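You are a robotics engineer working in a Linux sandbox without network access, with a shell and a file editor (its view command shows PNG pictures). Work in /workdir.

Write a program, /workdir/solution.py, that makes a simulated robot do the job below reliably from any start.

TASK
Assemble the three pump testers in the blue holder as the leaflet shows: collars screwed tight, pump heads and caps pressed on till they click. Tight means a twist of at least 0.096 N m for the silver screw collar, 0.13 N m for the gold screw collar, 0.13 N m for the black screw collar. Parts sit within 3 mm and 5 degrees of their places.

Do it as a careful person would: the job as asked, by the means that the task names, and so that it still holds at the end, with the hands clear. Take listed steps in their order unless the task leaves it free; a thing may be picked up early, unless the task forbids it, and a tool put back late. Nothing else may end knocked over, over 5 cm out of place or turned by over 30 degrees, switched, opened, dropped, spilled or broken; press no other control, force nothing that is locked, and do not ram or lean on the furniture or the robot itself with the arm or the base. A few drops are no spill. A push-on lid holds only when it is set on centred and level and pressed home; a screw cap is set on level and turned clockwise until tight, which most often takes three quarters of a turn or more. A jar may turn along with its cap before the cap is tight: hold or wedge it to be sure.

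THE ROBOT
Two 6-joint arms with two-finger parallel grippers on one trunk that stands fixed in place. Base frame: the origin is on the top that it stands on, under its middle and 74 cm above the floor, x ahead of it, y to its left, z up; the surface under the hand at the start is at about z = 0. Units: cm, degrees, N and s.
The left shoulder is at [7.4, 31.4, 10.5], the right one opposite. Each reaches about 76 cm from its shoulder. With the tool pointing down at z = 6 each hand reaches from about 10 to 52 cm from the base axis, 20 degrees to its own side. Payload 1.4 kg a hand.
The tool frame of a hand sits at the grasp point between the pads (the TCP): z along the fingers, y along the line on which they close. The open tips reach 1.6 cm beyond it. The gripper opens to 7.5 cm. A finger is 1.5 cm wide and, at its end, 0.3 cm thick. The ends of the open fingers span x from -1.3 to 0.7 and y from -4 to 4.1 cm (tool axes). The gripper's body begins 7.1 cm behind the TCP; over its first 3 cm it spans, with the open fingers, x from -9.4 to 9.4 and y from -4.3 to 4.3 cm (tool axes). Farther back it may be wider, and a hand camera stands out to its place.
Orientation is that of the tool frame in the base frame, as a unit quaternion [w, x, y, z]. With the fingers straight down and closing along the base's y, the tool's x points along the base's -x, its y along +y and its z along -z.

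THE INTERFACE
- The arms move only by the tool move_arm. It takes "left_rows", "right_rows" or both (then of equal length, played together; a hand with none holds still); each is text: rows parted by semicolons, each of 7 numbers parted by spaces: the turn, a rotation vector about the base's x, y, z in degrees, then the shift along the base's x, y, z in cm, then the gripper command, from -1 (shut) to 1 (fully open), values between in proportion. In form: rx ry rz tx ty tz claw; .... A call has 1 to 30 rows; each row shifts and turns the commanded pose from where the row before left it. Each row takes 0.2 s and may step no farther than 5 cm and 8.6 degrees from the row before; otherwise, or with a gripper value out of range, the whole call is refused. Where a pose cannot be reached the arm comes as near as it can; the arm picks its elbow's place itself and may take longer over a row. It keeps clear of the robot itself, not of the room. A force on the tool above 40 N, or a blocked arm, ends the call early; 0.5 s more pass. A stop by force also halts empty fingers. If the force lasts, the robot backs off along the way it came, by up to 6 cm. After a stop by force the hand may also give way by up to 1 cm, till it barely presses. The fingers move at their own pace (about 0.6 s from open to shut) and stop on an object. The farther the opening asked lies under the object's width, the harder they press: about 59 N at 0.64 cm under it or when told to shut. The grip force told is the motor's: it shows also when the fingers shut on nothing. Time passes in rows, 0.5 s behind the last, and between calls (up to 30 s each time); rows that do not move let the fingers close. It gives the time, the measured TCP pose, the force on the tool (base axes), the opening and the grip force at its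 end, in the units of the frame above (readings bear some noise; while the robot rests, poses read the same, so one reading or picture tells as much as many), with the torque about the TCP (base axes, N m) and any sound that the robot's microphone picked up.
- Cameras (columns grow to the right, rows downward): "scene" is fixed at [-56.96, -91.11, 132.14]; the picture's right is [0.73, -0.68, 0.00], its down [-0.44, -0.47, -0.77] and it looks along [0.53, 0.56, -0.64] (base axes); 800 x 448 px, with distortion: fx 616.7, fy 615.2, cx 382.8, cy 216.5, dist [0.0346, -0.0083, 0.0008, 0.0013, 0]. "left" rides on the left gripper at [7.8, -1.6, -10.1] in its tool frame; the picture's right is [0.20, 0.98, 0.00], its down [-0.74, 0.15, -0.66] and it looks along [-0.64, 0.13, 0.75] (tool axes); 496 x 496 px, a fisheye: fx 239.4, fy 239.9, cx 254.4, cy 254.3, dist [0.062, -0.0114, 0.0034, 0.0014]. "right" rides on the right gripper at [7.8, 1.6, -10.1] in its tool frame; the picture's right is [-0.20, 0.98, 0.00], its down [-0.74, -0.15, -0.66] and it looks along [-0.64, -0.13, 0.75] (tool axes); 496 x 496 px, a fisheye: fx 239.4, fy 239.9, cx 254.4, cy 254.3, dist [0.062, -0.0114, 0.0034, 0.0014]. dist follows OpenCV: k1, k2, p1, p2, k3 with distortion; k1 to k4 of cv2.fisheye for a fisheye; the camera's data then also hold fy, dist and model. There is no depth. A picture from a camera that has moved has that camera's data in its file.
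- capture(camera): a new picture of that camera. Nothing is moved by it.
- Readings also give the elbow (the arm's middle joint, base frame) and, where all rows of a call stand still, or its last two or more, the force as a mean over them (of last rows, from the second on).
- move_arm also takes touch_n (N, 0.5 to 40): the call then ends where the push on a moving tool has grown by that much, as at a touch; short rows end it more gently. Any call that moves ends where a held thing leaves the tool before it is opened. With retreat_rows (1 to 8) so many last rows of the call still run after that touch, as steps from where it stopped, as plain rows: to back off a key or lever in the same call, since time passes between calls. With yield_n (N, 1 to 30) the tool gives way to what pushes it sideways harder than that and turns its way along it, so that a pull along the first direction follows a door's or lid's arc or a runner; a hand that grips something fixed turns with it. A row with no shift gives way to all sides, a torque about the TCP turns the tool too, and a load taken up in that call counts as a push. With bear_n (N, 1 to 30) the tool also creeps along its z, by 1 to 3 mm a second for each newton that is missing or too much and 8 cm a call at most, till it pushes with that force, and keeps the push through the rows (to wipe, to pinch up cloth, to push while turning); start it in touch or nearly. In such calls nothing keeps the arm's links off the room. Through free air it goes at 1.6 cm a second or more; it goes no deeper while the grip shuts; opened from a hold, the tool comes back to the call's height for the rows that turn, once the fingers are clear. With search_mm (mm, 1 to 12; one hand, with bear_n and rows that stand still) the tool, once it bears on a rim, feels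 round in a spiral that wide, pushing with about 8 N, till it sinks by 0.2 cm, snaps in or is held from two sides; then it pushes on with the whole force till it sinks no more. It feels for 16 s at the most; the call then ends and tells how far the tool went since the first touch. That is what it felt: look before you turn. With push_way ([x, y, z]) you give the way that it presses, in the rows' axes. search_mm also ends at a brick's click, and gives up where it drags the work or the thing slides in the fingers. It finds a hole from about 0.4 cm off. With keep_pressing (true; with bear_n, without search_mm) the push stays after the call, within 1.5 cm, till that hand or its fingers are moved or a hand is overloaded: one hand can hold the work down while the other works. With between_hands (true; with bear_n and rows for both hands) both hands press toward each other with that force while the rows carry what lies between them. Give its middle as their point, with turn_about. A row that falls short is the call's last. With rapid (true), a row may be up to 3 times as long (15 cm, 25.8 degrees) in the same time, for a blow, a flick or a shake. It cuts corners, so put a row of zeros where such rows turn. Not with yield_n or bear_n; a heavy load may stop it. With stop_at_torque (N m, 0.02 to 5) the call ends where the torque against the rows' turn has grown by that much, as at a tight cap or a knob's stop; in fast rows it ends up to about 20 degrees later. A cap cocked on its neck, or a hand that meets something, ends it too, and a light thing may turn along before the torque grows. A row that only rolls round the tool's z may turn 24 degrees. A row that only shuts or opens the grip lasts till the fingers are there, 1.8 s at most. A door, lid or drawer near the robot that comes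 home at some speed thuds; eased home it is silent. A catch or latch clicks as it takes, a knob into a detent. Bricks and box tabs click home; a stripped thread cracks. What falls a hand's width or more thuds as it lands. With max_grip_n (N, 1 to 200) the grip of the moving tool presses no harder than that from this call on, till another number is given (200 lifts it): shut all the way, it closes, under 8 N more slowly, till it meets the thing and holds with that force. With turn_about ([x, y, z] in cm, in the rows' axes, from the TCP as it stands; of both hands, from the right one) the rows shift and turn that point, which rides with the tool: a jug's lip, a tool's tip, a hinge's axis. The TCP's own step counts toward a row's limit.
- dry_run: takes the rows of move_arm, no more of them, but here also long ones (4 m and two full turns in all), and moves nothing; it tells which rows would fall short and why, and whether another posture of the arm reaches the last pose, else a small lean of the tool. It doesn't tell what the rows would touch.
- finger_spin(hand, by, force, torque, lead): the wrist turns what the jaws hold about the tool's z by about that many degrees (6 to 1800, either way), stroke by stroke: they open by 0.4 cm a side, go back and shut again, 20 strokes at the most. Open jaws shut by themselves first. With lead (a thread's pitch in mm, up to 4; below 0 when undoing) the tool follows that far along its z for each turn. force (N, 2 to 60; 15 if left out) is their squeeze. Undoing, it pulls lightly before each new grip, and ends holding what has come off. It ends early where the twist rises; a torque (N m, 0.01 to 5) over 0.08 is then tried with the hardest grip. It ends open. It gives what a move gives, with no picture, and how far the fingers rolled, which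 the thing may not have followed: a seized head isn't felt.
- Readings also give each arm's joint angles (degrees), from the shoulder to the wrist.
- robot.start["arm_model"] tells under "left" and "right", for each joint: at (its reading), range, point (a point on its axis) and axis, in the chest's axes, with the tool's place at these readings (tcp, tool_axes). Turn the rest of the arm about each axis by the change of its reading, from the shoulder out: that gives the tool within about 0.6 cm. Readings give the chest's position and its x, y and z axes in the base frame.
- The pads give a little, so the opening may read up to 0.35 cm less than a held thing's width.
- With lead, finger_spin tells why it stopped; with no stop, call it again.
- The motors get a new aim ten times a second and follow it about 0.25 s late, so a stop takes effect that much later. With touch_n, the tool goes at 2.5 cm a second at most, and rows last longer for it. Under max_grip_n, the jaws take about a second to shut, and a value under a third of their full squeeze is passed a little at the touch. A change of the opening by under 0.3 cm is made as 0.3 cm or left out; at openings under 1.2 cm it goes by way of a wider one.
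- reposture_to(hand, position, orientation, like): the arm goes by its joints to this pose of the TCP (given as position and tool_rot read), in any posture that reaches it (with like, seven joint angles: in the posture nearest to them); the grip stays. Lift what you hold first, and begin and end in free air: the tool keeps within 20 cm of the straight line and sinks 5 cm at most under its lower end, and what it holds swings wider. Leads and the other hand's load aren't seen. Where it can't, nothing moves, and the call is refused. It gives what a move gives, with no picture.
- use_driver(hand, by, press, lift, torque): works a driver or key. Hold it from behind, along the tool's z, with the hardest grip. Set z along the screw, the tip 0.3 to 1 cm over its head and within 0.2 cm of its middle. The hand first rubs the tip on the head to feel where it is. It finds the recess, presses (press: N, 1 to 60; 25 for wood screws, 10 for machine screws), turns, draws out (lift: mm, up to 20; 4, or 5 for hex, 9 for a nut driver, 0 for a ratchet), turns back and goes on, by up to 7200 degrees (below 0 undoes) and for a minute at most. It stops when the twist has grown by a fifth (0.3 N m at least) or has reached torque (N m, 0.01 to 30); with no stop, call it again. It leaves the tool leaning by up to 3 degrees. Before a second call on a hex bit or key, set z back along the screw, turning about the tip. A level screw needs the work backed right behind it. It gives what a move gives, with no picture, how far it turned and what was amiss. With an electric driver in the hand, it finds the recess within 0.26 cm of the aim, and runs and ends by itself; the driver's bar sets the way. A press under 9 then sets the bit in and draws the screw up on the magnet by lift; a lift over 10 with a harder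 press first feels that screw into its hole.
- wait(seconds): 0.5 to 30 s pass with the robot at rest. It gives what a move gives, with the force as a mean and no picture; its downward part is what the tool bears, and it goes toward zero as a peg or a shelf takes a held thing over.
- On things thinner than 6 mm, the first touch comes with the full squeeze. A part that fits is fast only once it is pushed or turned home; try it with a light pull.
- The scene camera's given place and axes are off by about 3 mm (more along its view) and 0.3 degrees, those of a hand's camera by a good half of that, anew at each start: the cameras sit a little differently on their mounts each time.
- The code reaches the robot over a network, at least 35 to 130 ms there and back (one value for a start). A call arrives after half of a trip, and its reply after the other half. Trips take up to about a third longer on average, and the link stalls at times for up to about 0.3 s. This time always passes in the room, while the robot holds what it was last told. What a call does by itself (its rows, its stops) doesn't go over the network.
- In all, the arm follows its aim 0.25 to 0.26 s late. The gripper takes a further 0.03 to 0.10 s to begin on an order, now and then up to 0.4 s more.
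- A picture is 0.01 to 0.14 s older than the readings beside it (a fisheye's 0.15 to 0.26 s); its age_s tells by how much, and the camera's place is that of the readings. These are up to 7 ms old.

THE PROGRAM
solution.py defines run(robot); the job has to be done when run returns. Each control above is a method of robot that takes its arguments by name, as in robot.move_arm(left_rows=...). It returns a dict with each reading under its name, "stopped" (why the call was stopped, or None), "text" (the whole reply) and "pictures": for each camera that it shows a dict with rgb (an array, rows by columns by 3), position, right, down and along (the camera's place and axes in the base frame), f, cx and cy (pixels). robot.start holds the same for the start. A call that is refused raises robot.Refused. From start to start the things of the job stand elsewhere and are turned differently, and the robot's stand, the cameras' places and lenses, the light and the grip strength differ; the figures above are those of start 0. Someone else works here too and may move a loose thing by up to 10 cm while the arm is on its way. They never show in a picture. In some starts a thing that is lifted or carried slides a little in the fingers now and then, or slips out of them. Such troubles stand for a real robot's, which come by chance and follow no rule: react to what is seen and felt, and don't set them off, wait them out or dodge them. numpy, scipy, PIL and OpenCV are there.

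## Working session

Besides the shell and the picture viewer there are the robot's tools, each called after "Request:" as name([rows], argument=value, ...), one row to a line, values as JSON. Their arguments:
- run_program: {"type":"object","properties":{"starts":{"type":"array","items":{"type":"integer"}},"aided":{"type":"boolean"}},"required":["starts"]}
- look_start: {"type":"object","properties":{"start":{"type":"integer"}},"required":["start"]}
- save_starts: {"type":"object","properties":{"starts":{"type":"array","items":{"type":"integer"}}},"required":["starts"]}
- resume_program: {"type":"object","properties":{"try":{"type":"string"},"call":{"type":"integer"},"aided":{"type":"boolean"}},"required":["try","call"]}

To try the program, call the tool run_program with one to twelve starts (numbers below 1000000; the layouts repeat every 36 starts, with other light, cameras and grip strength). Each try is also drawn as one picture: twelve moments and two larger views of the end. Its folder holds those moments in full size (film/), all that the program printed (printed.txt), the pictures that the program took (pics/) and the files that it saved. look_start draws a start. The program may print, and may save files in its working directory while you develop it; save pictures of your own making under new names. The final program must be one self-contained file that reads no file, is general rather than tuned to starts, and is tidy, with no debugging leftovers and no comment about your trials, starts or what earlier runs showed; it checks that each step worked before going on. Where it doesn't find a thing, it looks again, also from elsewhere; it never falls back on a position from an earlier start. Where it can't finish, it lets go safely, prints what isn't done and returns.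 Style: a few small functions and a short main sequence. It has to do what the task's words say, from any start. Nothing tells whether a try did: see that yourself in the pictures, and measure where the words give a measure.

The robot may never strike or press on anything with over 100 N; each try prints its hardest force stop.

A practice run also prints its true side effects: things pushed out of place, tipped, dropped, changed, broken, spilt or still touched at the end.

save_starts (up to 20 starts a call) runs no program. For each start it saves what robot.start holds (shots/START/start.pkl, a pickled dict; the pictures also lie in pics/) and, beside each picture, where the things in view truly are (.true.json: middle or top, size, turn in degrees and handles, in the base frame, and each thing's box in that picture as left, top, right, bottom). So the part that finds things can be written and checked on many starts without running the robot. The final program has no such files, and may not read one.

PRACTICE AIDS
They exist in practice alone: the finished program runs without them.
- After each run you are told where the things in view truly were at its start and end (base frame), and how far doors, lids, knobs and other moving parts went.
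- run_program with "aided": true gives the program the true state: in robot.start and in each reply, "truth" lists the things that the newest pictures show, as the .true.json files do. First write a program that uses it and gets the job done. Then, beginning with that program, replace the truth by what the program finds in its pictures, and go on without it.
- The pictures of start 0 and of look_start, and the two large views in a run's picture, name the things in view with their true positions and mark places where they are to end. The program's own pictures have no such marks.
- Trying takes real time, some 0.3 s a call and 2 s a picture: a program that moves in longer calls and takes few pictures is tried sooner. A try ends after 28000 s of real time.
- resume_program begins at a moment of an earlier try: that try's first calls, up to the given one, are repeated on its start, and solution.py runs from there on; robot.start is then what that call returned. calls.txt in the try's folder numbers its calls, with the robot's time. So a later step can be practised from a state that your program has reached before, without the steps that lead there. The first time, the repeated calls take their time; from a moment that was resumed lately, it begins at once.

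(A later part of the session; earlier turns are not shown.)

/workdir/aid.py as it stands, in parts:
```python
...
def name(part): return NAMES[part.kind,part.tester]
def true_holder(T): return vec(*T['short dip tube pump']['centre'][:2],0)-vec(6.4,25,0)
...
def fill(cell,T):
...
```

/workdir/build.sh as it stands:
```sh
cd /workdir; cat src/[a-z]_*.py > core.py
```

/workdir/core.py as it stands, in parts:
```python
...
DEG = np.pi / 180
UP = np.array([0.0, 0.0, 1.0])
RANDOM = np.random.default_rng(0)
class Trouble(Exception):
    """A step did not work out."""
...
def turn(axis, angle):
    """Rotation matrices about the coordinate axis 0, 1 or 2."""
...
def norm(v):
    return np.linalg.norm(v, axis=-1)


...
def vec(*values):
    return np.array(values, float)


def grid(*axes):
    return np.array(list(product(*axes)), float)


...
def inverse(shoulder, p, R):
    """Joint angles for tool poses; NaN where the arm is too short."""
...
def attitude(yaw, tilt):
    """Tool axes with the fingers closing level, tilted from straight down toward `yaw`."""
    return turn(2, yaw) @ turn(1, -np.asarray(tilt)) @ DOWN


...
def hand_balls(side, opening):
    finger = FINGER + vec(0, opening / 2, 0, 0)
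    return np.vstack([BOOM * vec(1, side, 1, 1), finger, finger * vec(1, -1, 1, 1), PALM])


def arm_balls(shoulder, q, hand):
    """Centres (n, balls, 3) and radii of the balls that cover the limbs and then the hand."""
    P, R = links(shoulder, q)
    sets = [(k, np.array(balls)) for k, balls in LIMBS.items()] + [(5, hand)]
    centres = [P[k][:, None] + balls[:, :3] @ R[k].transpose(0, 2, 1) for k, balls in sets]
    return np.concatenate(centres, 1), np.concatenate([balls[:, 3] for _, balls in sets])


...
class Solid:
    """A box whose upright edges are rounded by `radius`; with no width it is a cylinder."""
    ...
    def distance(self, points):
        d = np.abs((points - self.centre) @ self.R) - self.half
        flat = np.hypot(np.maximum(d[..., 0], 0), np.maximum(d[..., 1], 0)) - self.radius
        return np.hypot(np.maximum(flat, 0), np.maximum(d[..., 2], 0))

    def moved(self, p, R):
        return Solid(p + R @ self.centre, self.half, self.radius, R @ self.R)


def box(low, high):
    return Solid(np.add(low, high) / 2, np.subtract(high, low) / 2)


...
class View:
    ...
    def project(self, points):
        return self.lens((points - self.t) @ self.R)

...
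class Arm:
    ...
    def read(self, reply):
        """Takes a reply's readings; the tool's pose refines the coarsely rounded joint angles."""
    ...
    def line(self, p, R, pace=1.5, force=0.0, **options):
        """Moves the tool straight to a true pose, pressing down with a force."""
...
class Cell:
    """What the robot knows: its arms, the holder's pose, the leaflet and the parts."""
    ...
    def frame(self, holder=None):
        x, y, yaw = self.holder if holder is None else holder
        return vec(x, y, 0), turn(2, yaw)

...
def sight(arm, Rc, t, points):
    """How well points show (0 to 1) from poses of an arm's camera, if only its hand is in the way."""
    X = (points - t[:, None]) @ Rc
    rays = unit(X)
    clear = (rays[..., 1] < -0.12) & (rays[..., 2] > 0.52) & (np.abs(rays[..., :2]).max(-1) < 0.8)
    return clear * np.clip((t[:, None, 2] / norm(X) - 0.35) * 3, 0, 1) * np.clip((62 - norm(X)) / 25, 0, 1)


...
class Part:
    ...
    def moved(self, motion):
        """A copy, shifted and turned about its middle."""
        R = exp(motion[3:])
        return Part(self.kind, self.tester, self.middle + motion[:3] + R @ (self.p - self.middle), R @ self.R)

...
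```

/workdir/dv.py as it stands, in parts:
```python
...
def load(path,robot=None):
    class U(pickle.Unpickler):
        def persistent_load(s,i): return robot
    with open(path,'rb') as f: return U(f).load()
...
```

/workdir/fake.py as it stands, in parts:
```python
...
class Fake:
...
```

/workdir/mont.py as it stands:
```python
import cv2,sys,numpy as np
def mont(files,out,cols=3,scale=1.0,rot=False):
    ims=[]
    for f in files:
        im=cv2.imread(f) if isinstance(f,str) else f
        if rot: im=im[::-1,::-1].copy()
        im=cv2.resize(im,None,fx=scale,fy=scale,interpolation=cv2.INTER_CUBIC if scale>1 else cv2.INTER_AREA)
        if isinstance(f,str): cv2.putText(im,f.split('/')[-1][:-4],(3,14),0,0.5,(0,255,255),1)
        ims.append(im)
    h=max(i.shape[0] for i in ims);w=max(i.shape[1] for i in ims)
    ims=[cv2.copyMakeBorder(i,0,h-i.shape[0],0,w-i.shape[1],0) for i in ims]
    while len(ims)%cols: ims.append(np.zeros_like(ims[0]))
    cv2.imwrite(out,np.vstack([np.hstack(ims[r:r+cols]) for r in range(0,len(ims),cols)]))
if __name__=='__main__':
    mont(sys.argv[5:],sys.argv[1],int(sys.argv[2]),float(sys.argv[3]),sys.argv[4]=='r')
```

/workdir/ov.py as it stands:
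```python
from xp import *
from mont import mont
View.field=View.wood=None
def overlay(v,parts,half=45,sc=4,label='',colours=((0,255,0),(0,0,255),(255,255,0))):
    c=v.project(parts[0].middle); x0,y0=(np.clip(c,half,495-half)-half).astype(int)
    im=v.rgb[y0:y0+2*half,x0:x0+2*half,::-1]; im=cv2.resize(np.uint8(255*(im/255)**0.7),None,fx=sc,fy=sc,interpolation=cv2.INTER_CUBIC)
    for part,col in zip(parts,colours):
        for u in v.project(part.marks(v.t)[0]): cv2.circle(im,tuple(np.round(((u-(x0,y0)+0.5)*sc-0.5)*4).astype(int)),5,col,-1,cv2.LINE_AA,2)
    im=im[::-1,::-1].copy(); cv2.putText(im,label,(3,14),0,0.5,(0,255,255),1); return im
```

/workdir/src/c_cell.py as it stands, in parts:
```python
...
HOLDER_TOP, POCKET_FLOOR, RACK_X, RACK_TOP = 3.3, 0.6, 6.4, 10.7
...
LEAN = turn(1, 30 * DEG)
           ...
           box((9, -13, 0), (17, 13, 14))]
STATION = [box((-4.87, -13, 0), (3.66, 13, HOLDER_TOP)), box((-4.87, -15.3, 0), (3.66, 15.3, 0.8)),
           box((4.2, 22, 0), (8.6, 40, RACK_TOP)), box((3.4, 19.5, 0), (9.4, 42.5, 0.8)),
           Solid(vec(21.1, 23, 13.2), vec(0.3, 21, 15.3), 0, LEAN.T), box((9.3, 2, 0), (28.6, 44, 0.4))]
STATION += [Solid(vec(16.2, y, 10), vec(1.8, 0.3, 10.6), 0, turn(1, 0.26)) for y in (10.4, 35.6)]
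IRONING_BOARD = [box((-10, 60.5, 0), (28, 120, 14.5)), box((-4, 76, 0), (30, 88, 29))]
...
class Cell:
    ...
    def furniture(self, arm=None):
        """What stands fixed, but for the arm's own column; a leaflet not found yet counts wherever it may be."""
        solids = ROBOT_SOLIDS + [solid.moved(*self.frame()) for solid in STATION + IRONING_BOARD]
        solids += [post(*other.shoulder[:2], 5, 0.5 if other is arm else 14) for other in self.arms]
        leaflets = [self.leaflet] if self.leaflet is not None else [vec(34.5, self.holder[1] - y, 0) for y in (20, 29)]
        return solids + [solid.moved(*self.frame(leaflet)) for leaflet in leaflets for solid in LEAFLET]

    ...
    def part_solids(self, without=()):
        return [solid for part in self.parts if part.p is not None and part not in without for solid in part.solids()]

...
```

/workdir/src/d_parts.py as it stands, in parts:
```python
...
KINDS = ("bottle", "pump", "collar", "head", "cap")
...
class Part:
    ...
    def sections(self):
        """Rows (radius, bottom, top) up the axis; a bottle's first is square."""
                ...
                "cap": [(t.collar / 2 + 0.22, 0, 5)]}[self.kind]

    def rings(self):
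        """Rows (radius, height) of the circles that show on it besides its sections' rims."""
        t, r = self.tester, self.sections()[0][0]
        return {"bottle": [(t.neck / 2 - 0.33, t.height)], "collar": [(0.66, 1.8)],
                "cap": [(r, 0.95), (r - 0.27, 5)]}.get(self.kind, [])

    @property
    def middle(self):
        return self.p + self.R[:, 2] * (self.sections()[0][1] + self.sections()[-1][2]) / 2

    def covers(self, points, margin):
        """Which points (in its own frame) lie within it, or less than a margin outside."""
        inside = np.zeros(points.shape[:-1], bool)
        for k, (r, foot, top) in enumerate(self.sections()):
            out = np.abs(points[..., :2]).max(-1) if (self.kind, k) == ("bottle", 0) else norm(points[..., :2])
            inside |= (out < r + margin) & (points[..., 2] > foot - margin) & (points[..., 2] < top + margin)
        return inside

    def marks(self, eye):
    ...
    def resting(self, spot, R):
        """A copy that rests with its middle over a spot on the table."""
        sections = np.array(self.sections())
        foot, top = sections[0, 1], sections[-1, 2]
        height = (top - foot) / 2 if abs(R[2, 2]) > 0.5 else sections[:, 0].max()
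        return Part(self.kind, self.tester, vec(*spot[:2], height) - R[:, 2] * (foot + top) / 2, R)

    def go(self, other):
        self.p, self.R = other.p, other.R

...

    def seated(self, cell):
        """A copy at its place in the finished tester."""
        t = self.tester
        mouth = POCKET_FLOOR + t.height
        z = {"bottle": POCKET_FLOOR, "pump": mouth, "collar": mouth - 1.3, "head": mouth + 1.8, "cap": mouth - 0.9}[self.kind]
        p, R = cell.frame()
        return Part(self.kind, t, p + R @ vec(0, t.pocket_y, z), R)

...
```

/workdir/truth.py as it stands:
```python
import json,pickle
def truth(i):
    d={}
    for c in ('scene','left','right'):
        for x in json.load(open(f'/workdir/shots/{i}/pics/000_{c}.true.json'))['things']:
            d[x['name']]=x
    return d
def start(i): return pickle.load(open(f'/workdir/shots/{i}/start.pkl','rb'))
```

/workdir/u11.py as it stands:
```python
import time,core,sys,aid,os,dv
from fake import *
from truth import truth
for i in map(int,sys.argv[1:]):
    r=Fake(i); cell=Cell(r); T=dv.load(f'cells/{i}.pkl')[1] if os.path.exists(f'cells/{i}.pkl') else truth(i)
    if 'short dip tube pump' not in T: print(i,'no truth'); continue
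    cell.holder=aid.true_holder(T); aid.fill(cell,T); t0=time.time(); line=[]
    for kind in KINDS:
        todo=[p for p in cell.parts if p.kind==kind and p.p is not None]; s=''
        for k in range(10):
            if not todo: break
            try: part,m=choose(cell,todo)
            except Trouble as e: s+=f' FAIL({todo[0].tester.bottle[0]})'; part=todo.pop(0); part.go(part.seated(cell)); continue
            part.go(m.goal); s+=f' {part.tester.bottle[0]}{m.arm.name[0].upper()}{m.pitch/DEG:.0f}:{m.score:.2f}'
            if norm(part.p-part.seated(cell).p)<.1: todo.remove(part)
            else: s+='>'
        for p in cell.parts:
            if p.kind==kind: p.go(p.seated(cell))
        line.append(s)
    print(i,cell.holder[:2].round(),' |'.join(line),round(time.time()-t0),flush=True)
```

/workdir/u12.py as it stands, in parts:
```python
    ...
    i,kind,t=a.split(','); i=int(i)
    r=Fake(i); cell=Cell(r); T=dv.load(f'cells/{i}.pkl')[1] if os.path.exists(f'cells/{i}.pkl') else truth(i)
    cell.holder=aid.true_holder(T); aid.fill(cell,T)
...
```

View /workdir/v/m.png

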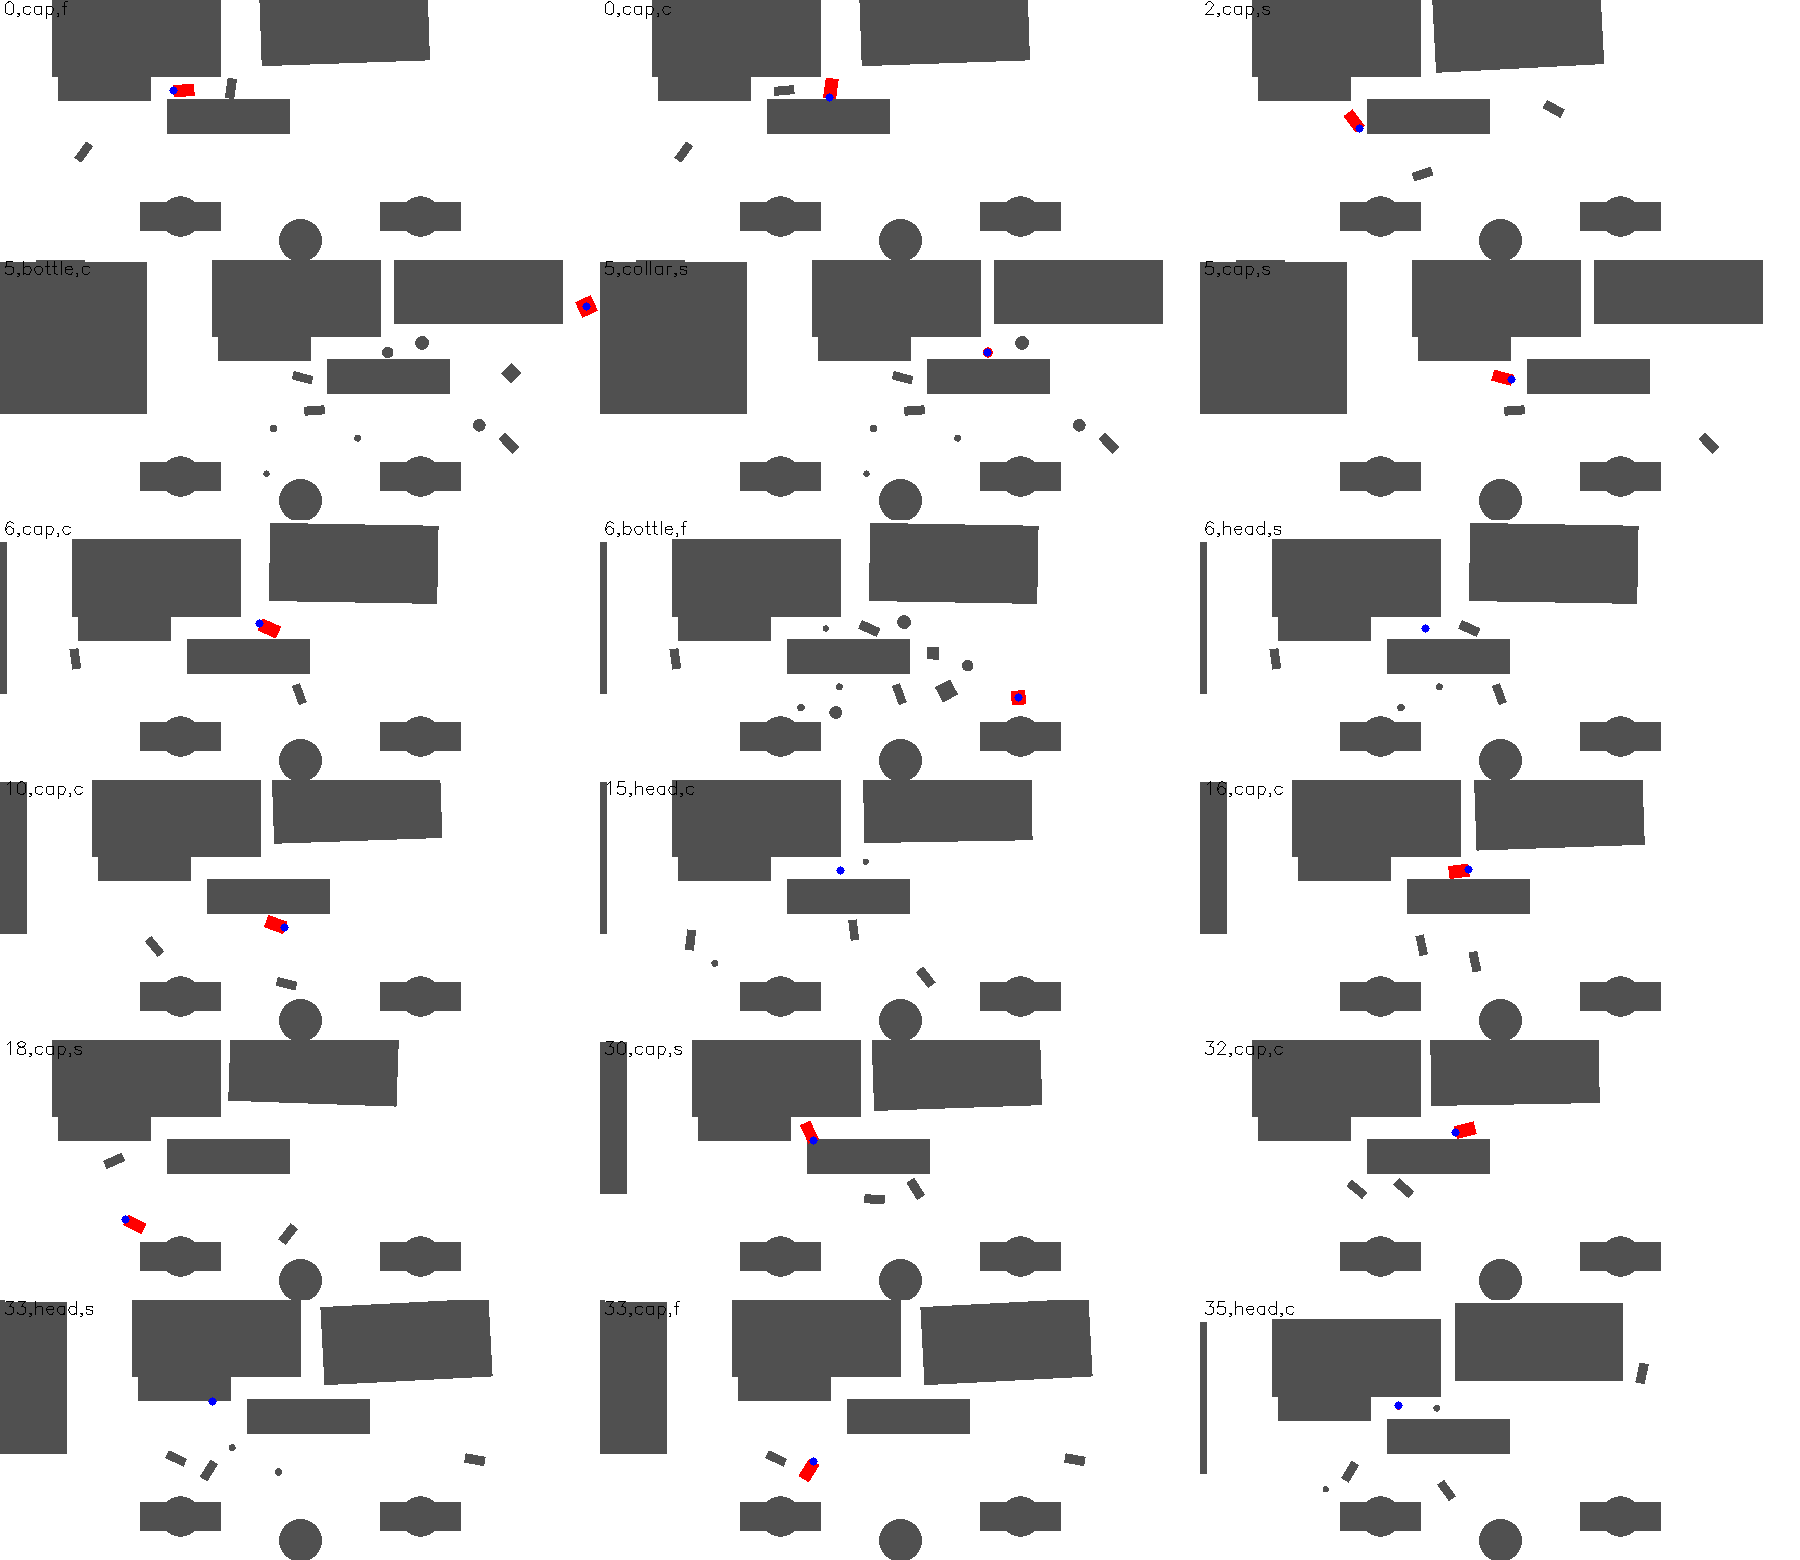

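```bash
cd /workdir; cat > w15.py <<'E'
from ov import *
def draw(v,solids,c,half=110,sc=3):
    x0,y0=(np.clip(v.project(c),half,495-half)-half).astype(int)
    im=v.rgb[y0:y0+2*half,x0:x0+2*half,::-1]; im=cv2.resize(np.uint8(255*(im/255)**0.7),None,fx=sc,fy=sc,interpolation=cv2.INTER_CUBIC)
    for s in solids:
        C=grid(*[(-1,1)]*3)
        for a,b in combinations(C,2):
            if np.abs(a-b).sum()==2:
                P=(np.linspace(a,b,30)*s.half)@s.R.T+s.centre; u=(v.project(P)-(x0,y0)+0.5)*sc-0.5
                cv2.polylines(im,[np.int32(u*4)],False,(0,255,0),1,cv2.LINE_AA,2)
    return im[::-1,::-1].copy()
NEW=[box((-4.87,-13,0),(3.66,13,3.3)),box((-4.87,-15.3,0),(3.66,15.3,0.3)),box((4.2,22,9.7),(8.6,40,10.7)),box((4.2,22,0),(8.6,22.6,10.7)),box((4.2,39.4,0),(8.6,40,10.7)),box((4.2,19.7,0),(8.6,42.3,0.3)),box((9.3, 2, 0), (28.6, 44, 0.2))]
ims=[]
for n in (8,33,15):
    cell,T=dv.load(f'cells/{n}.pkl'); aid.fill(cell,T); c=cell.frame()[0]+vec(6,28,4)
    q=[sight(v.arm,v.R[None],v.t[None],c[None])[0,0]/norm(v.t-c) for v in cell.views]
    for i in np.argsort(q)[::-1][:2]: ims.append(draw(cell.views[i],[s.moved(*cell.frame()) for s in NEW],c))
mont(ims,'v/m.png',3)
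E
python w15.py
```

```text
(no output)
```

View /workdir/v/m.png

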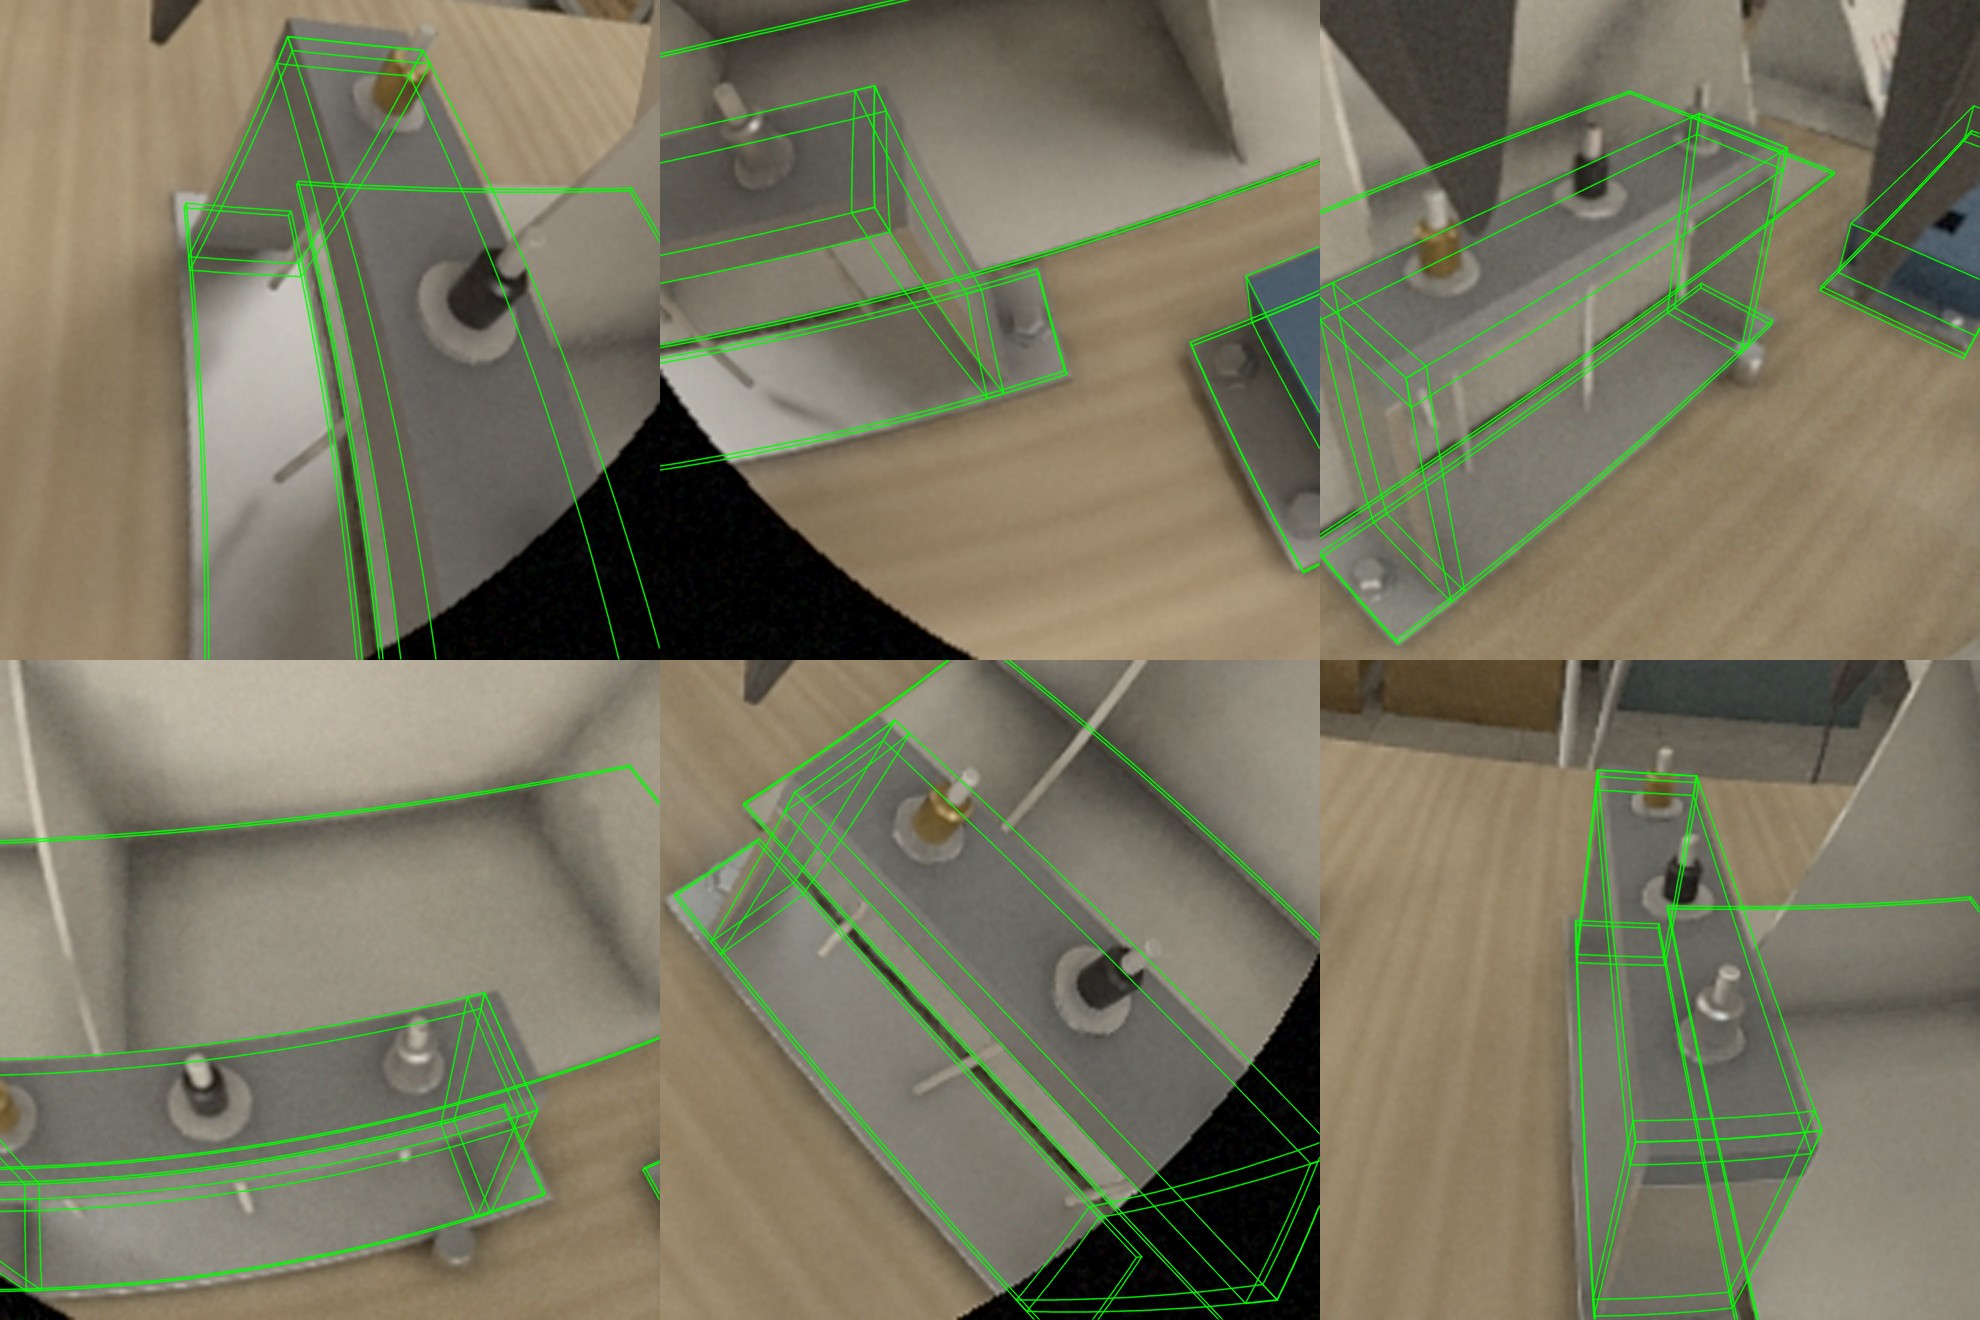

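```bash
cd /workdir; python - <<'E'
s=open('src/c_cell.py').read()
old=s[s.index("STATION = ["):s.index("STATION += ")]
new='''STATION = [box((-4.87, -13, 0), (3.66, 13, HOLDER_TOP)), box((-4.87, -15.3, 0), (3.66, 15.3, 0.3)),
           box((-3.6, -14.9, 0), (2.4, 14.9, 0.8)), box((4.3, 21.4, 9.5), (8.5, 40.6, RACK_TOP)),
           box((4.4, 21.9, 0), (8.4, 22.8, 10)), box((4.4, 39.2, 0), (8.4, 40.1, 10)),
           box((4.1, 19.7, 0), (8.6, 42.3, 0.3)), box((5.6, 20, 0), (7.2, 42, 0.8)),
           Solid(vec(21.1, 23, 13.2), vec(0.3, 21, 15.3), 0, LEAN.T), box((9.3, 2, 0), (28.6, 44, 0.25))]
'''
s=s.replace(old,new)
open('src/c_cell.py','w').write(s)
s=open('src/d_parts.py').read()
old=s[s.index("    @property\n    def hold_height"):s.index("    def seated")]
new='''    def grasps(self):
        """Rows (height, width, twist) of the places where fingers can hold it; the first serves for seating it."""
        t, wide = self.tester, 2 * self.sections()[0][0]
        return {"bottle": [(t.height - 3.2, wide, 0), (t.height - 0.8, t.neck, 0)], "pump": [(1.1, 1.14, 0)],
                "collar": [(1.3, t.collar, 0)], "head": [(1.1, wide, 0)],
                "cap": [(3.6, wide, 0), (2, wide, 0), (2.5, 5, np.pi / 2)]}[self.kind]

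'''
s=s.replace(old,new)
open('src/d_parts.py','w').write(s)
E
cat > src/f_plan.py <<'E'


# ---------------------------------------------------------------- planning grasps

GRIP = vec(0, 0, 0.9)  # the point between the fingertips that holds a part
SPINS = np.arange(0, 360, 15) * DEG
PITCHES = np.arange(-125, 126, 5) * DEG
BEST_PITCH = {"bottle": 15, "pump": 30, "collar": 10, "head": 10, "cap": 55}
PLAY = 1.2  # how much wider than a part the fingers open


@dataclass
class Move:
    """One carry: the arm, its hold on the part where it lies, and the part's next place with the spin there."""
    arm: Arm
    grasp: tuple
    pitch: float
    spin: float
    goal: Part
    goal_spin: float
    score: float


def tool_pose(part, grasp, spin, pitch):
    """The tool's pose when it holds a part."""
    R = part.R @ attitude(spin, pitch) @ turn(2, grasp[2])
    return part.p + part.R[:, 2] * grasp[0] - R @ GRIP, R


def hold_room(cell, arm, part, grasp, spin, pitch, rises, more=()):
    """How safe holds on a part are (0 to 1), at the given heights above its place."""
    p, R = tool_pose(part, grasp, spin, pitch)
    stack = [other for other in cell.parts if other.tester is part.tester and (
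        other.kind == part.kind or other.p is not None and norm((other.p - part.p)[:2]) < 1)]
    hand, solids = hand_balls(arm.side, grasp[1] + PLAY), cell.solids(arm, stack) + list(more)
    hand = hand[hand[:, 3] > 0.46] if part.kind == "pump" else hand
    slack = np.min([arm.slack(inverse(arm.shoulder, p + UP * z, R)) for z in (-0.5, *rises)], 0)
    score = np.minimum(0.3 + slack / (9 * DEG), 1) * (slack > 0)
    for z in rises:
        left = score > 0
        score[left] = np.minimum(score[left], (arm.room(p[left] + UP * z, R[left], hand, solids) - 0.1) / 1.3)
    return np.maximum(score, 0)


def hold_scores(cell, part, more=()):
    """How good each hold (arm, grasp, spin, pitch) on a part is, for taking it from its place or setting it there."""
    spin, pitch = grid(SPINS, PITCHES).T
    rise = 4 if part.on_table else part.depth + 1.2
    best = BEST_PITCH[part.kind] * DEG
    scores = np.zeros((2, len(part.grasps()), len(spin)))
    for (a, arm), (g, grasp) in product(enumerate(cell.arms), enumerate(part.grasps())):
        R = tool_pose(part, grasp, spin, pitch)[1]
        fits = (np.abs(R[:, 2, 1]) < 0.3) & (R[:, 2, 2] < 0.05) & (part.on_table or g == 0)
        fits &= np.cos(4 * spin) > 0.99 if (part.kind, g) == ("bottle", 0) else True
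        fits &= np.abs(np.sin(pitch)) > 0.999 if grasp[2] else True
        if part.on_table:
            liking = (0.7 - 0.3 * R[:, 2, 2]) * (1 - np.abs(R[:, 2, 1])) * (1 - 0.15 * g)
        else:
            liking = np.maximum(1 - 0.7 * np.abs(pitch - best), 0.6 - 0.4 * np.abs(pitch + best))
        if fits.any():
            room = hold_room(cell, arm, part, grasp, spin[fits], pitch[fits], (0, rise / 2, rise), more)
            scores[a, g, fits] = room * np.maximum(liking[fits], 0)
    return scores.reshape(2, -1, len(SPINS), len(PITCHES))


def best_move(cell, here, there, goal):
    """The move with the best hold that suits two places. A standing round part may arrive spun any way."""
    apart = np.subtract.outer(SPINS, SPINS)[..., None]
    alike = np.cos(2 * apart) > 0.99 if goal.kind == "bottle" else np.ones(apart.shape)
    here, there = here[:, :, :, None], there[:, :, None]
    both = (0.8 * np.minimum(here, there) + 0.2 * here * there) * alike
    arm, grasp, spin, goal_spin, pitch = np.unravel_index(both.argmax(), both.shape)
    return Move(cell.arms[arm], goal.grasps()[grasp], PITCHES[pitch], SPINS[spin], goal, SPINS[goal_spin], both.max())


def free_spots(cell, part, count=45):
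    """Copies of a part that rest on the bare table, well away from all else."""
    spots = RANDOM.uniform((16, cell.holder[1] - 45, 1), (40, cell.holder[1] + 45, 1), (60 * count, 3))
    room = np.min([solid.distance(spots) for solid in cell.furniture() + cell.part_solids([part])], 0)
    stances = [part.R, part.R, np.eye(3)] + [turn(1, np.pi / 2)] * int(part.R[2, 2] < -0.5)
    spots = spots[np.argsort(-np.minimum(room, 7.5), kind="stable")][:count]
    return [part.resting(spot, turn(2, RANDOM.uniform(0, 2 * np.pi)) @ stances[k % len(stances)])
            for k, spot in enumerate(spots)]


def direct_move(cell, part):
    seat = part.seated(cell)
    return best_move(cell, hold_scores(cell, part), hold_scores(cell, seat), seat)


def relay_move(cell, part, more=()):
    """The best move to a spot on the table from which the part is easier to seat."""
    seat, moves = part.seated(cell), []
    here, there = hold_scores(cell, part), hold_scores(cell, seat)
    for spot in free_spots(cell, part):
        at = hold_scores(cell, spot, more)
        moves.append(best_move(cell, here, at, spot))
        onward = best_move(cell, at, there, seat).score + 0.05 * at.max()
        moves[-1].score = 0.5 * min(moves[-1].score, onward) + 0.1 * moves[-1].score * onward
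    return max(moves, key=lambda move: move.score)


def choose(cell, parts):
    """Of the parts of one step, the one that is best taken next, and its move."""
    options = [(part, direct_move(cell, part)) for part in parts]
    if max(move.score for _, move in options) < 0.42:
        options += [(part, relay_move(cell, part)) for part in parts if part.kind != "pump"]
    part, move = max(options, key=lambda option: option[1].score)
    if move.score <= 0:
        raise Trouble(f"no way to take hold of the {part}")
    return part, move


def hemmed_in(cell):
    """A small part that is better moved out of its corner before the testers stand in the way, and that move."""
    testers = [solid for part in cell.parts for solid in part.seated(cell).solids()]
    for part in cell.parts:
        if part.kind != "bottle" and part.p is not None and part.on_table:
            later = hold_scores(cell, part, testers).max()
            if later < 0.4 and hold_scores(cell, part).max() > later + 0.12:
                return part, relay_move(cell, part, testers)
    return None
E
python - <<'E'
s=open('/workdir/src/d_parts.py').read()
s=s.replace('''    def covers(self''','''    @property
    def on_table(self):
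        return self.middle[2] < (self.tester.height / 2 + 0.3 if self.kind == "bottle" else 3)

    def covers(self''')
open('/workdir/src/d_parts.py','w').write(s)
s=open('/workdir/u11.py').read()
s=s.replace("    for kind in KINDS:","""    s=''
    for k in range(5):
        h=hemmed_in(cell)
        if not h: break
        part,m=h; part.go(m.goal); s+=f' {part.tester.bottle[0]}{part.kind}{part.grasps().index(m.grasp)}{m.arm.name[0].upper()}{m.pitch/DEG:.0f}:{m.score:.2f}>'
    line.append(s)
    for kind in KINDS:""").replace("s+=f' {part.tester.bottle[0]}{m.arm","s+=f' {part.tester.bottle[0]}{part.grasps().index(m.grasp) or \"\"}{m.arm")
s=s.replace("line.append(s)\n    print","line.append(' '.join(w for w in s.split() if '>' in w or 'FAIL' in w or '-' in w or float(w.split(':')[1])<0.5))\n    print")
open('/workdir/u11.py','w').write(s)
E
sh build.sh; python u11.py $(seq 0 17) > o1.txt 2>&1 & python u11.py $(seq 18 35) > o2.txt 2>&1; wait; cat o1.txt o2.txt
```

```text
0 [32. 18.]  fcap2L-90:0.14> | | | | |cL100:0.39> 26
1 [32. 18.]  |sR-5:0.60> | | | |sL-90:0.60> 23
2 [32. 18.]  | | | | |cR-55:0.59 sL120:0.52> 15
3 [32. 18.]  | | | | |sL-55:0.59 fL90:0.60> 16
4 [32. 18.]  ccollar0L0:0.43> | | | |fL-5:0.80 |cR-55:0.59 15
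5 [ 32. -22.]  |c1R45:0.45> | |FAIL(s) | |s1L-90:0.45> 28
6 [27. 13.]  |f1L45:0.44> | | |cL-15:0.69 sL-15:0.37 |sL-85:0.45> c2L-90:0.11> 43
7 [ 32. -22.]  shead0R30:0.30> | | | |fR-5:0.81 | 16
8 [32. -2.]  | | | |sL-10:0.73 |cR-55:0.59 8
9 [ 32. -12.]  | | | |fR-5:0.80 |cR95:0.44> 14
10 [32.  8.]  | | | |fL-5:0.80 |sL-105:0.59> c2R-90:0.23> 29
11 no truth
12 [ 32. -12.]  | | | |fR-5:0.80 |fL-55:0.59 6
13 [32. 18.]  | | | |fL-5:0.82 |sL-90:0.60> 15
14 [32.  8.]  | | | | |sL-95:0.60> 14
15 [32. 13.]  chead0L20:0.16> | | | | | 18
16 [32.  8.]  ccap2L90:0.09> | | | | |fR-95:0.60> 25
17 [32. -2.]  | | | | |cL90:0.44 8
18 [32. 18.]  | | |sL-15:0.66 | |cL-55:0.55 fL-100:0.60> sL-105:0.59> 31
19 [32. 13.]  | | | | |sL-55:0.57 8
20 [32.  8.]  |sR0:0.60> | | | |fL-55:0.59 16
21 no truth
22 [32.  8.]  |sR-20:0.59> | | | | 15
23 [ 32. -12.]  | | | | |cR-100:0.54> 15
24 no truth
25 [32. 18.]  |sL-5:0.75 | |sR0:0.60> |cL-15:0.69 |fL-55:0.59 cL-100:0.60> 23
26 [32. 18.]  | | | |sL-10:0.64 |fL-90:0.60> sL-105:0.59> 32
27 [32.  8.]  | | | | |sL80:0.47 fL120:0.57> 16
28 [32.  8.]  | | | |sL-10:0.73 |sL115:0.51> 15
29 [ 32. -12.]  | | | | |cR-55:0.59 8
30 [32.  8.]  chead0L20:0.39> scap0L125:0.47> |sL-15:0.61 | | | |c1L-100:0.49> 29
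31 [32. 18.]  | | |fL-10:0.75 |cL-15:0.47 | 8
32 [32. 18.]  ccap2L-90:0.19> |sR0:0.60> | | | |sL-55:0.59 f1L-95:0.49> 31
33 [32. -2.]  | | | |sR-40:0.13 |fL-110:0.59> 22
34 [ 32. -22.]  | | | |cR-30:0.49 | 7
35 [27. 13.]  chead0L30:0.47> | | | |fL-15:0.49 |cR-55:0.58 sR-90:0.60> 23
```

```bash
cd /workdir; cat > u13.py <<'E'
import time,core,sys,aid,os,dv
from fake import *
from truth import truth
np.set_printoptions(linewidth=200,suppress=True,precision=1)
for a in sys.argv[1:]:
    i,kind,t,state=a.split(','); i=int(i)
    r=Fake(i); cell=Cell(r); T=dv.load(f'cells/{i}.pkl')[1] if os.path.exists(f'cells/{i}.pkl') else truth(i)
    cell.holder=aid.true_holder(T); aid.fill(cell,T)
    for p in cell.parts:
        if KINDS.index(p.kind)<KINDS.index(kind) and state=='late': p.go(p.seated(cell))
    part=[p for p in cell.parts if p.kind==kind and p.tester.bottle[0]==t][0]
    S=hold_scores(cell,part); print(a,part.middle-cell.frame()[0],'max',S.max((2,3)).round(2))
    for ai,arm in enumerate(cell.arms):
      for g in part.grasps():
        spin,pitch=grid(SPINS,PITCHES).T; p,R=tool_pose(part,g,spin,pitch); ok=(np.abs(R[:,2,1])<0.3)&((g[2]==0)|(np.abs(np.sin(pitch))>.999))
        q=inverse(arm.shoulder,p,R); k=ok&(arm.slack(q)>0)
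        if not k.any(): continue
        hand=hand_balls(arm.side,g[1]+PLAY); solids=cell.solids(arm,[part]); room=np.min([arm.room(p[k]+UP*z,R[k],hand,solids) for z in (0,2,4)],0); j=room.argmax()
        C,rad=arm_balls(arm.shoulder,q[k][j][None],hand); D=np.array([s.distance(C[0])-rad for s in solids]); out=[]
        for si in np.argsort(D.min(1))[:3]:
            b=D[si].argmin(); out.append(f'solid@{solids[si].centre-cell.frame()[0]} ball {hand[b-12] if b>=12 else b} {D[si].min():.2f}')
        print('   ',arm.name,g,int(spin[k][j]/DEG+.5),round(pitch[k][j]/DEG),round(room[j],2),*out,sep=' | ')
E
python u13.py 5,collar,s,early 15,head,c,early 16,cap,c,early 6,cap,c,late 33,head,s,early 0,cap,f,early 7,head,s,early
```

```text
5,collar,s,early [5.4 0.2 0.9] max [[0.]
 [0.]]
    | left | (1.3, 2.45, 0) | 120 | 40 | -0.58 | solid@[-0.6  0.   1.6] ball [ 0.  -2.4 -2.   0.8] -0.58 | solid@[-0.6  0.   0.1] ball [ 0.4 -2.   1.4  0.3] 0.13 | solid@[-0.6  0.   0.4] ball [ 0.3 -2.1  0.5  0.5] 0.62
    | right | (1.3, 2.45, 0) | 165 | -5 | 0.01 | solid@[21.1 23.  13.2] ball 11 0.01 | solid@[-0.6  0.   1.6] ball [ 0.3 -2.1  0.5  0.5] 0.05 | solid@[-0.6  0.   0.1] ball [ 0.4 -2.   1.4  0.3] 0.44
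15,head,c,early [5.9 2.  0.8] max [[0.3]
 [0. ]]
    | left | (1.1, 1.8, 0) | 60 | 20 | 0.45 | solid@[-0.6  0.   1.6] ball [ 0.  -2.1 -2.   0.8] 0.45 | solid@[-0.6  0.   0.1] ball [ 0.3 -1.8  0.5  0.5] 1.59 | solid@[21.1 23.  13.2] ball 11 2.26
    | right | (1.1, 1.8, 0) | 75 | 30 | -0.3 | solid@[-0.6  0.   1.6] ball [ 0.   2.1 -2.   0.8] -0.30 | solid@[-0.6  0.   0.1] ball [0.3 1.8 0.5 0.5] 1.29 | solid@[-0.6  0.   0.4] ball [ 0.3  1.8 -0.6  0.5] 2.08
16,cap,c,early [5.7 2.4 1.7] max [[0.  0.  0.2]
 [0.  0.  0. ]]
    | left | (3.6, 3.4899999999999998, 0) | 0 | 70 | -0.5 | solid@[-0.6  0.   1.6] ball [-1.7  2.6 -0.6  0.5] -0.50 | solid@[-0.6  0.   0.4] ball [-0.3  2.5  1.4  0.3] 0.51 | solid@[-0.6  0.   0.1] ball [-0.3  2.5  1.4  0.3] 0.63
    | left | (2, 3.4899999999999998, 0) | 165 | -90 | -0.5 | solid@[-0.6  0.   1.6] ball [-1.7 -2.6 -0.6  0.5] -0.50 | solid@[-0.6  0.   0.1] ball [ 0.4 -2.5  1.4  0.3] 0.09 | solid@[-0.6  0.   0.4] ball [ 0.3 -2.6  0.5  0.5] 0.54
    | left | (2.5, 5, 1.5707963267948966) | 345 | 90 | 0.4 | solid@[-0.6  0.   1.6] ball [ 0.3  3.4 -0.6  0.5] 0.45 | solid@[-0.6  0.   0.1] ball [0.4 3.2 1.4 0.3] 1.38 | solid@[21.1 23.  13.2] ball 11 1.69
    | right | (3.6, 3.4899999999999998, 0) | 345 | 100 | -0.5 | solid@[-0.6  0.   1.6] ball [-1.7  2.6 -0.6  0.5] -0.50 | solid@[-0.6  0.   0.1] ball [0.4 2.5 1.4 0.3] 0.03 | solid@[-0.6  0.   0.4] ball [0.3 2.6 0.5 0.5] 0.43
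    | right | (2, 3.4899999999999998, 0) | 345 | 95 | -0.5 | solid@[-0.6  0.   1.6] ball [-1.7  2.6 -0.6  0.5] -0.50 | solid@[-0.6  0.   0.1] ball [0.4 2.5 1.4 0.3] 0.06 | solid@[-0.6  0.   0.4] ball [-0.9  2.6  0.5  0.5] 0.53
    | right | (2.5, 5, 1.5707963267948966) | 330 | 90 | 0.12 | solid@[-0.6  0.   1.6] ball [ 0.3  3.4 -0.6  0.5] 0.12 | solid@[-0.6  0.   0.1] ball [0.4 3.2 1.4 0.3] 1.48 | solid@[-0.6  0.   0.4] ball [0.3 3.4 0.5 0.5] 2.24
6,cap,c,late [ 6.4 -5.2  1.7] max [[0.  0.  0.3]
 [0.  0.  0. ]]
    | left | (3.6, 3.4899999999999998, 0) | 0 | 125 | -0.45 | solid@[-0.6  0.   1.6] ball [-0.9 -2.6  0.5  0.5] -0.45 | solid@[ 0.  -8.5  5. ] ball [-5.4 -3.5 -5.7  1.6] -0.26 | solid@[ 0.  -8.5 11. ] ball [-8.  -3.5 -6.9  1.4] 0.10
    | left | (2, 3.4899999999999998, 0) | 165 | -85 | 0.16 | solid@[-0.6  0.   1.6] ball [0.3 2.6 0.5 0.5] 0.16 | solid@[ 20.7 -26.3  13.2] ball 11 0.72 | solid@[-0.6  0.   0.1] ball [0.4 2.5 1.4 0.3] 1.42
    | left | (2.5, 5, 1.5707963267948966) | 180 | -90 | 0.58 | solid@[-0.6  0.   1.6] ball [ 0.3 -3.4 -0.6  0.5] 0.58 | solid@[-0.6  0.   0.1] ball [ 0.4 -3.2  1.4  0.3] 1.18 | solid@[ 0.   0.  12.4] ball [  8.4  -1.6 -10.8   1.7] 1.26
    | right | (3.6, 3.4899999999999998, 0) | 165 | -80 | -0.45 | solid@[-0.6  0.   1.6] ball [0.3 2.6 0.5 0.5] -0.45 | solid@[21.1 23.  13.2] ball 11 0.05 | solid@[ 0.  -8.5  5. ] ball [-0.5  3.5 -5.7  1.6] 0.44
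    | right | (2, 3.4899999999999998, 0) | 165 | -70 | 0.1 | solid@[-0.6  0.   1.6] ball [0.3 2.6 0.5 0.5] 0.10 | solid@[ 0.  -8.5  5. ] ball [-0.5  3.5 -5.7  1.6] 0.68 | solid@[-0.6  0.   0.1] ball [0.4 2.5 1.4 0.3] 1.36
    | right | (2.5, 5, 1.5707963267948966) | 195 | -90 | -0.94 | solid@[ 0.   0.  12.4] ball [  5.    1.2 -12.5   1.2] -0.94 | solid@[ 0.  -8.5  5. ] ball [-0.5 -4.3 -5.7  1.6] -0.17 | solid@[ 0.   0.  11.9] ball [  5.    1.2 -12.5   1.2] -0.03
33,head,s,early [ 3.1 24.   0.8] max [[0.]
 [0.]]
    | left | (1.1, 1.5, 0) | 120 | -35 | -0.08 | solid@[ 6.4 22.4  5. ] ball [0.3 1.6 0.5 0.5] -0.08 | solid@[-8.4 19.1  0.8] ball [-8.  -2.5 -6.9  1.4] -0.05 | solid@[ 6.4 31.   0.1] ball [-0.3  1.5  1.4  0.3] 0.01
    | right | (1.1, 1.5, 0) | 285 | 45 | -0.47 | solid@[ 6.4 31.  10.1] ball [-5.4 -2.5 -5.7  1.6] -0.47 | solid@[ 6.4 22.4  5. ] ball [-5.4 -2.5 -5.7  1.6] -0.24 | solid@[ 6.4 31.   0.1] ball [ 0.4 -1.5  1.4  0.3] 0.23
0,cap,f,early [ 5.9 11.1  1.6] max [[0.  0.  0.2]
 [0.  0.  0. ]]
    | left | (3.6, 3.19, 0) | 345 | 65 | -0.45 | solid@[-0.6  0.   1.6] ball [-0.9 -2.4  0.5  0.5] -0.39 | solid@[21.1 23.  13.2] ball 8 0.01 | solid@[19.  23.   0.1] ball [-0.9  2.4  0.5  0.5] 0.66
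    | left | (2, 3.19, 0) | 15 | 90 | -0.5 | solid@[-0.6  0.   1.6] ball [-1.7 -2.5 -0.6  0.5] -0.50 | solid@[-0.6  0.   0.1] ball [ 0.4 -2.3  1.4  0.3] -0.02 | solid@[-0.6  0.   0.4] ball [ 0.3 -2.4  0.5  0.5] 0.67
    | left | (2.5, 5, 1.5707963267948966) | 210 | -90 | 0.58 | solid@[-0.6  0.   1.6] ball [ 0.  -3.7 -2.   0.8] 0.58 | solid@[-0.6  0.   0.1] ball [0.3 3.4 0.5 0.5] 1.66 | solid@[-0.6  0.   0.4] ball [ 0.3  3.4 -0.6  0.5] 2.43
    | right | (3.6, 3.19, 0) | 195 | -40 | -0.8 | solid@[-0.6  0.   1.6] ball [ 0.   2.8 -2.   0.8] -0.80 | solid@[-0.6  0.   0.1] ball [0.4 2.3 1.4 0.3] -0.02 | solid@[  7.2 -10.2   1.1] ball [ 10.3   1.6 -12.3   2.1] 0.36
    | right | (2, 3.19, 0) | 195 | -40 | -1.0 | solid@[ 6.4 -0.6  1.7] ball [  8.4   1.6 -10.8   1.7] -1.00 | solid@[-0.6  0.   1.6] ball [ 0.   2.8 -2.   0.8] -0.80 | solid@[-0.6  0.   0.1] ball [0.4 2.3 1.4 0.3] -0.13
7,head,s,early [6.8 1.5 0.8] max [[0. ]
 [0.5]]
    | left | (1.1, 1.5, 0) | 285 | 45 | 0.16 | solid@[-0.6  0.   1.6] ball [-0.2 -2.2 -3.7  1.1] 0.22 | solid@[19.  23.   0.1] ball [0.4 1.5 1.4 0.3] 0.85 | solid@[ 6.4 31.   0.1] ball [ 10.3  -1.6 -12.3   2.1] 1.24
    | right | (1.1, 1.5, 0) | 15 | 30 | 0.79 | solid@[-0.6  0.   1.6] ball [ 0.   2.  -2.   0.8] 0.79 | solid@[19.  23.   0.1] ball [-0.3  1.5  1.4  0.3] 1.90 | solid@[-0.6  0.   0.1] ball [ 0.3  1.7 -0.6  0.5] 2.31
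```

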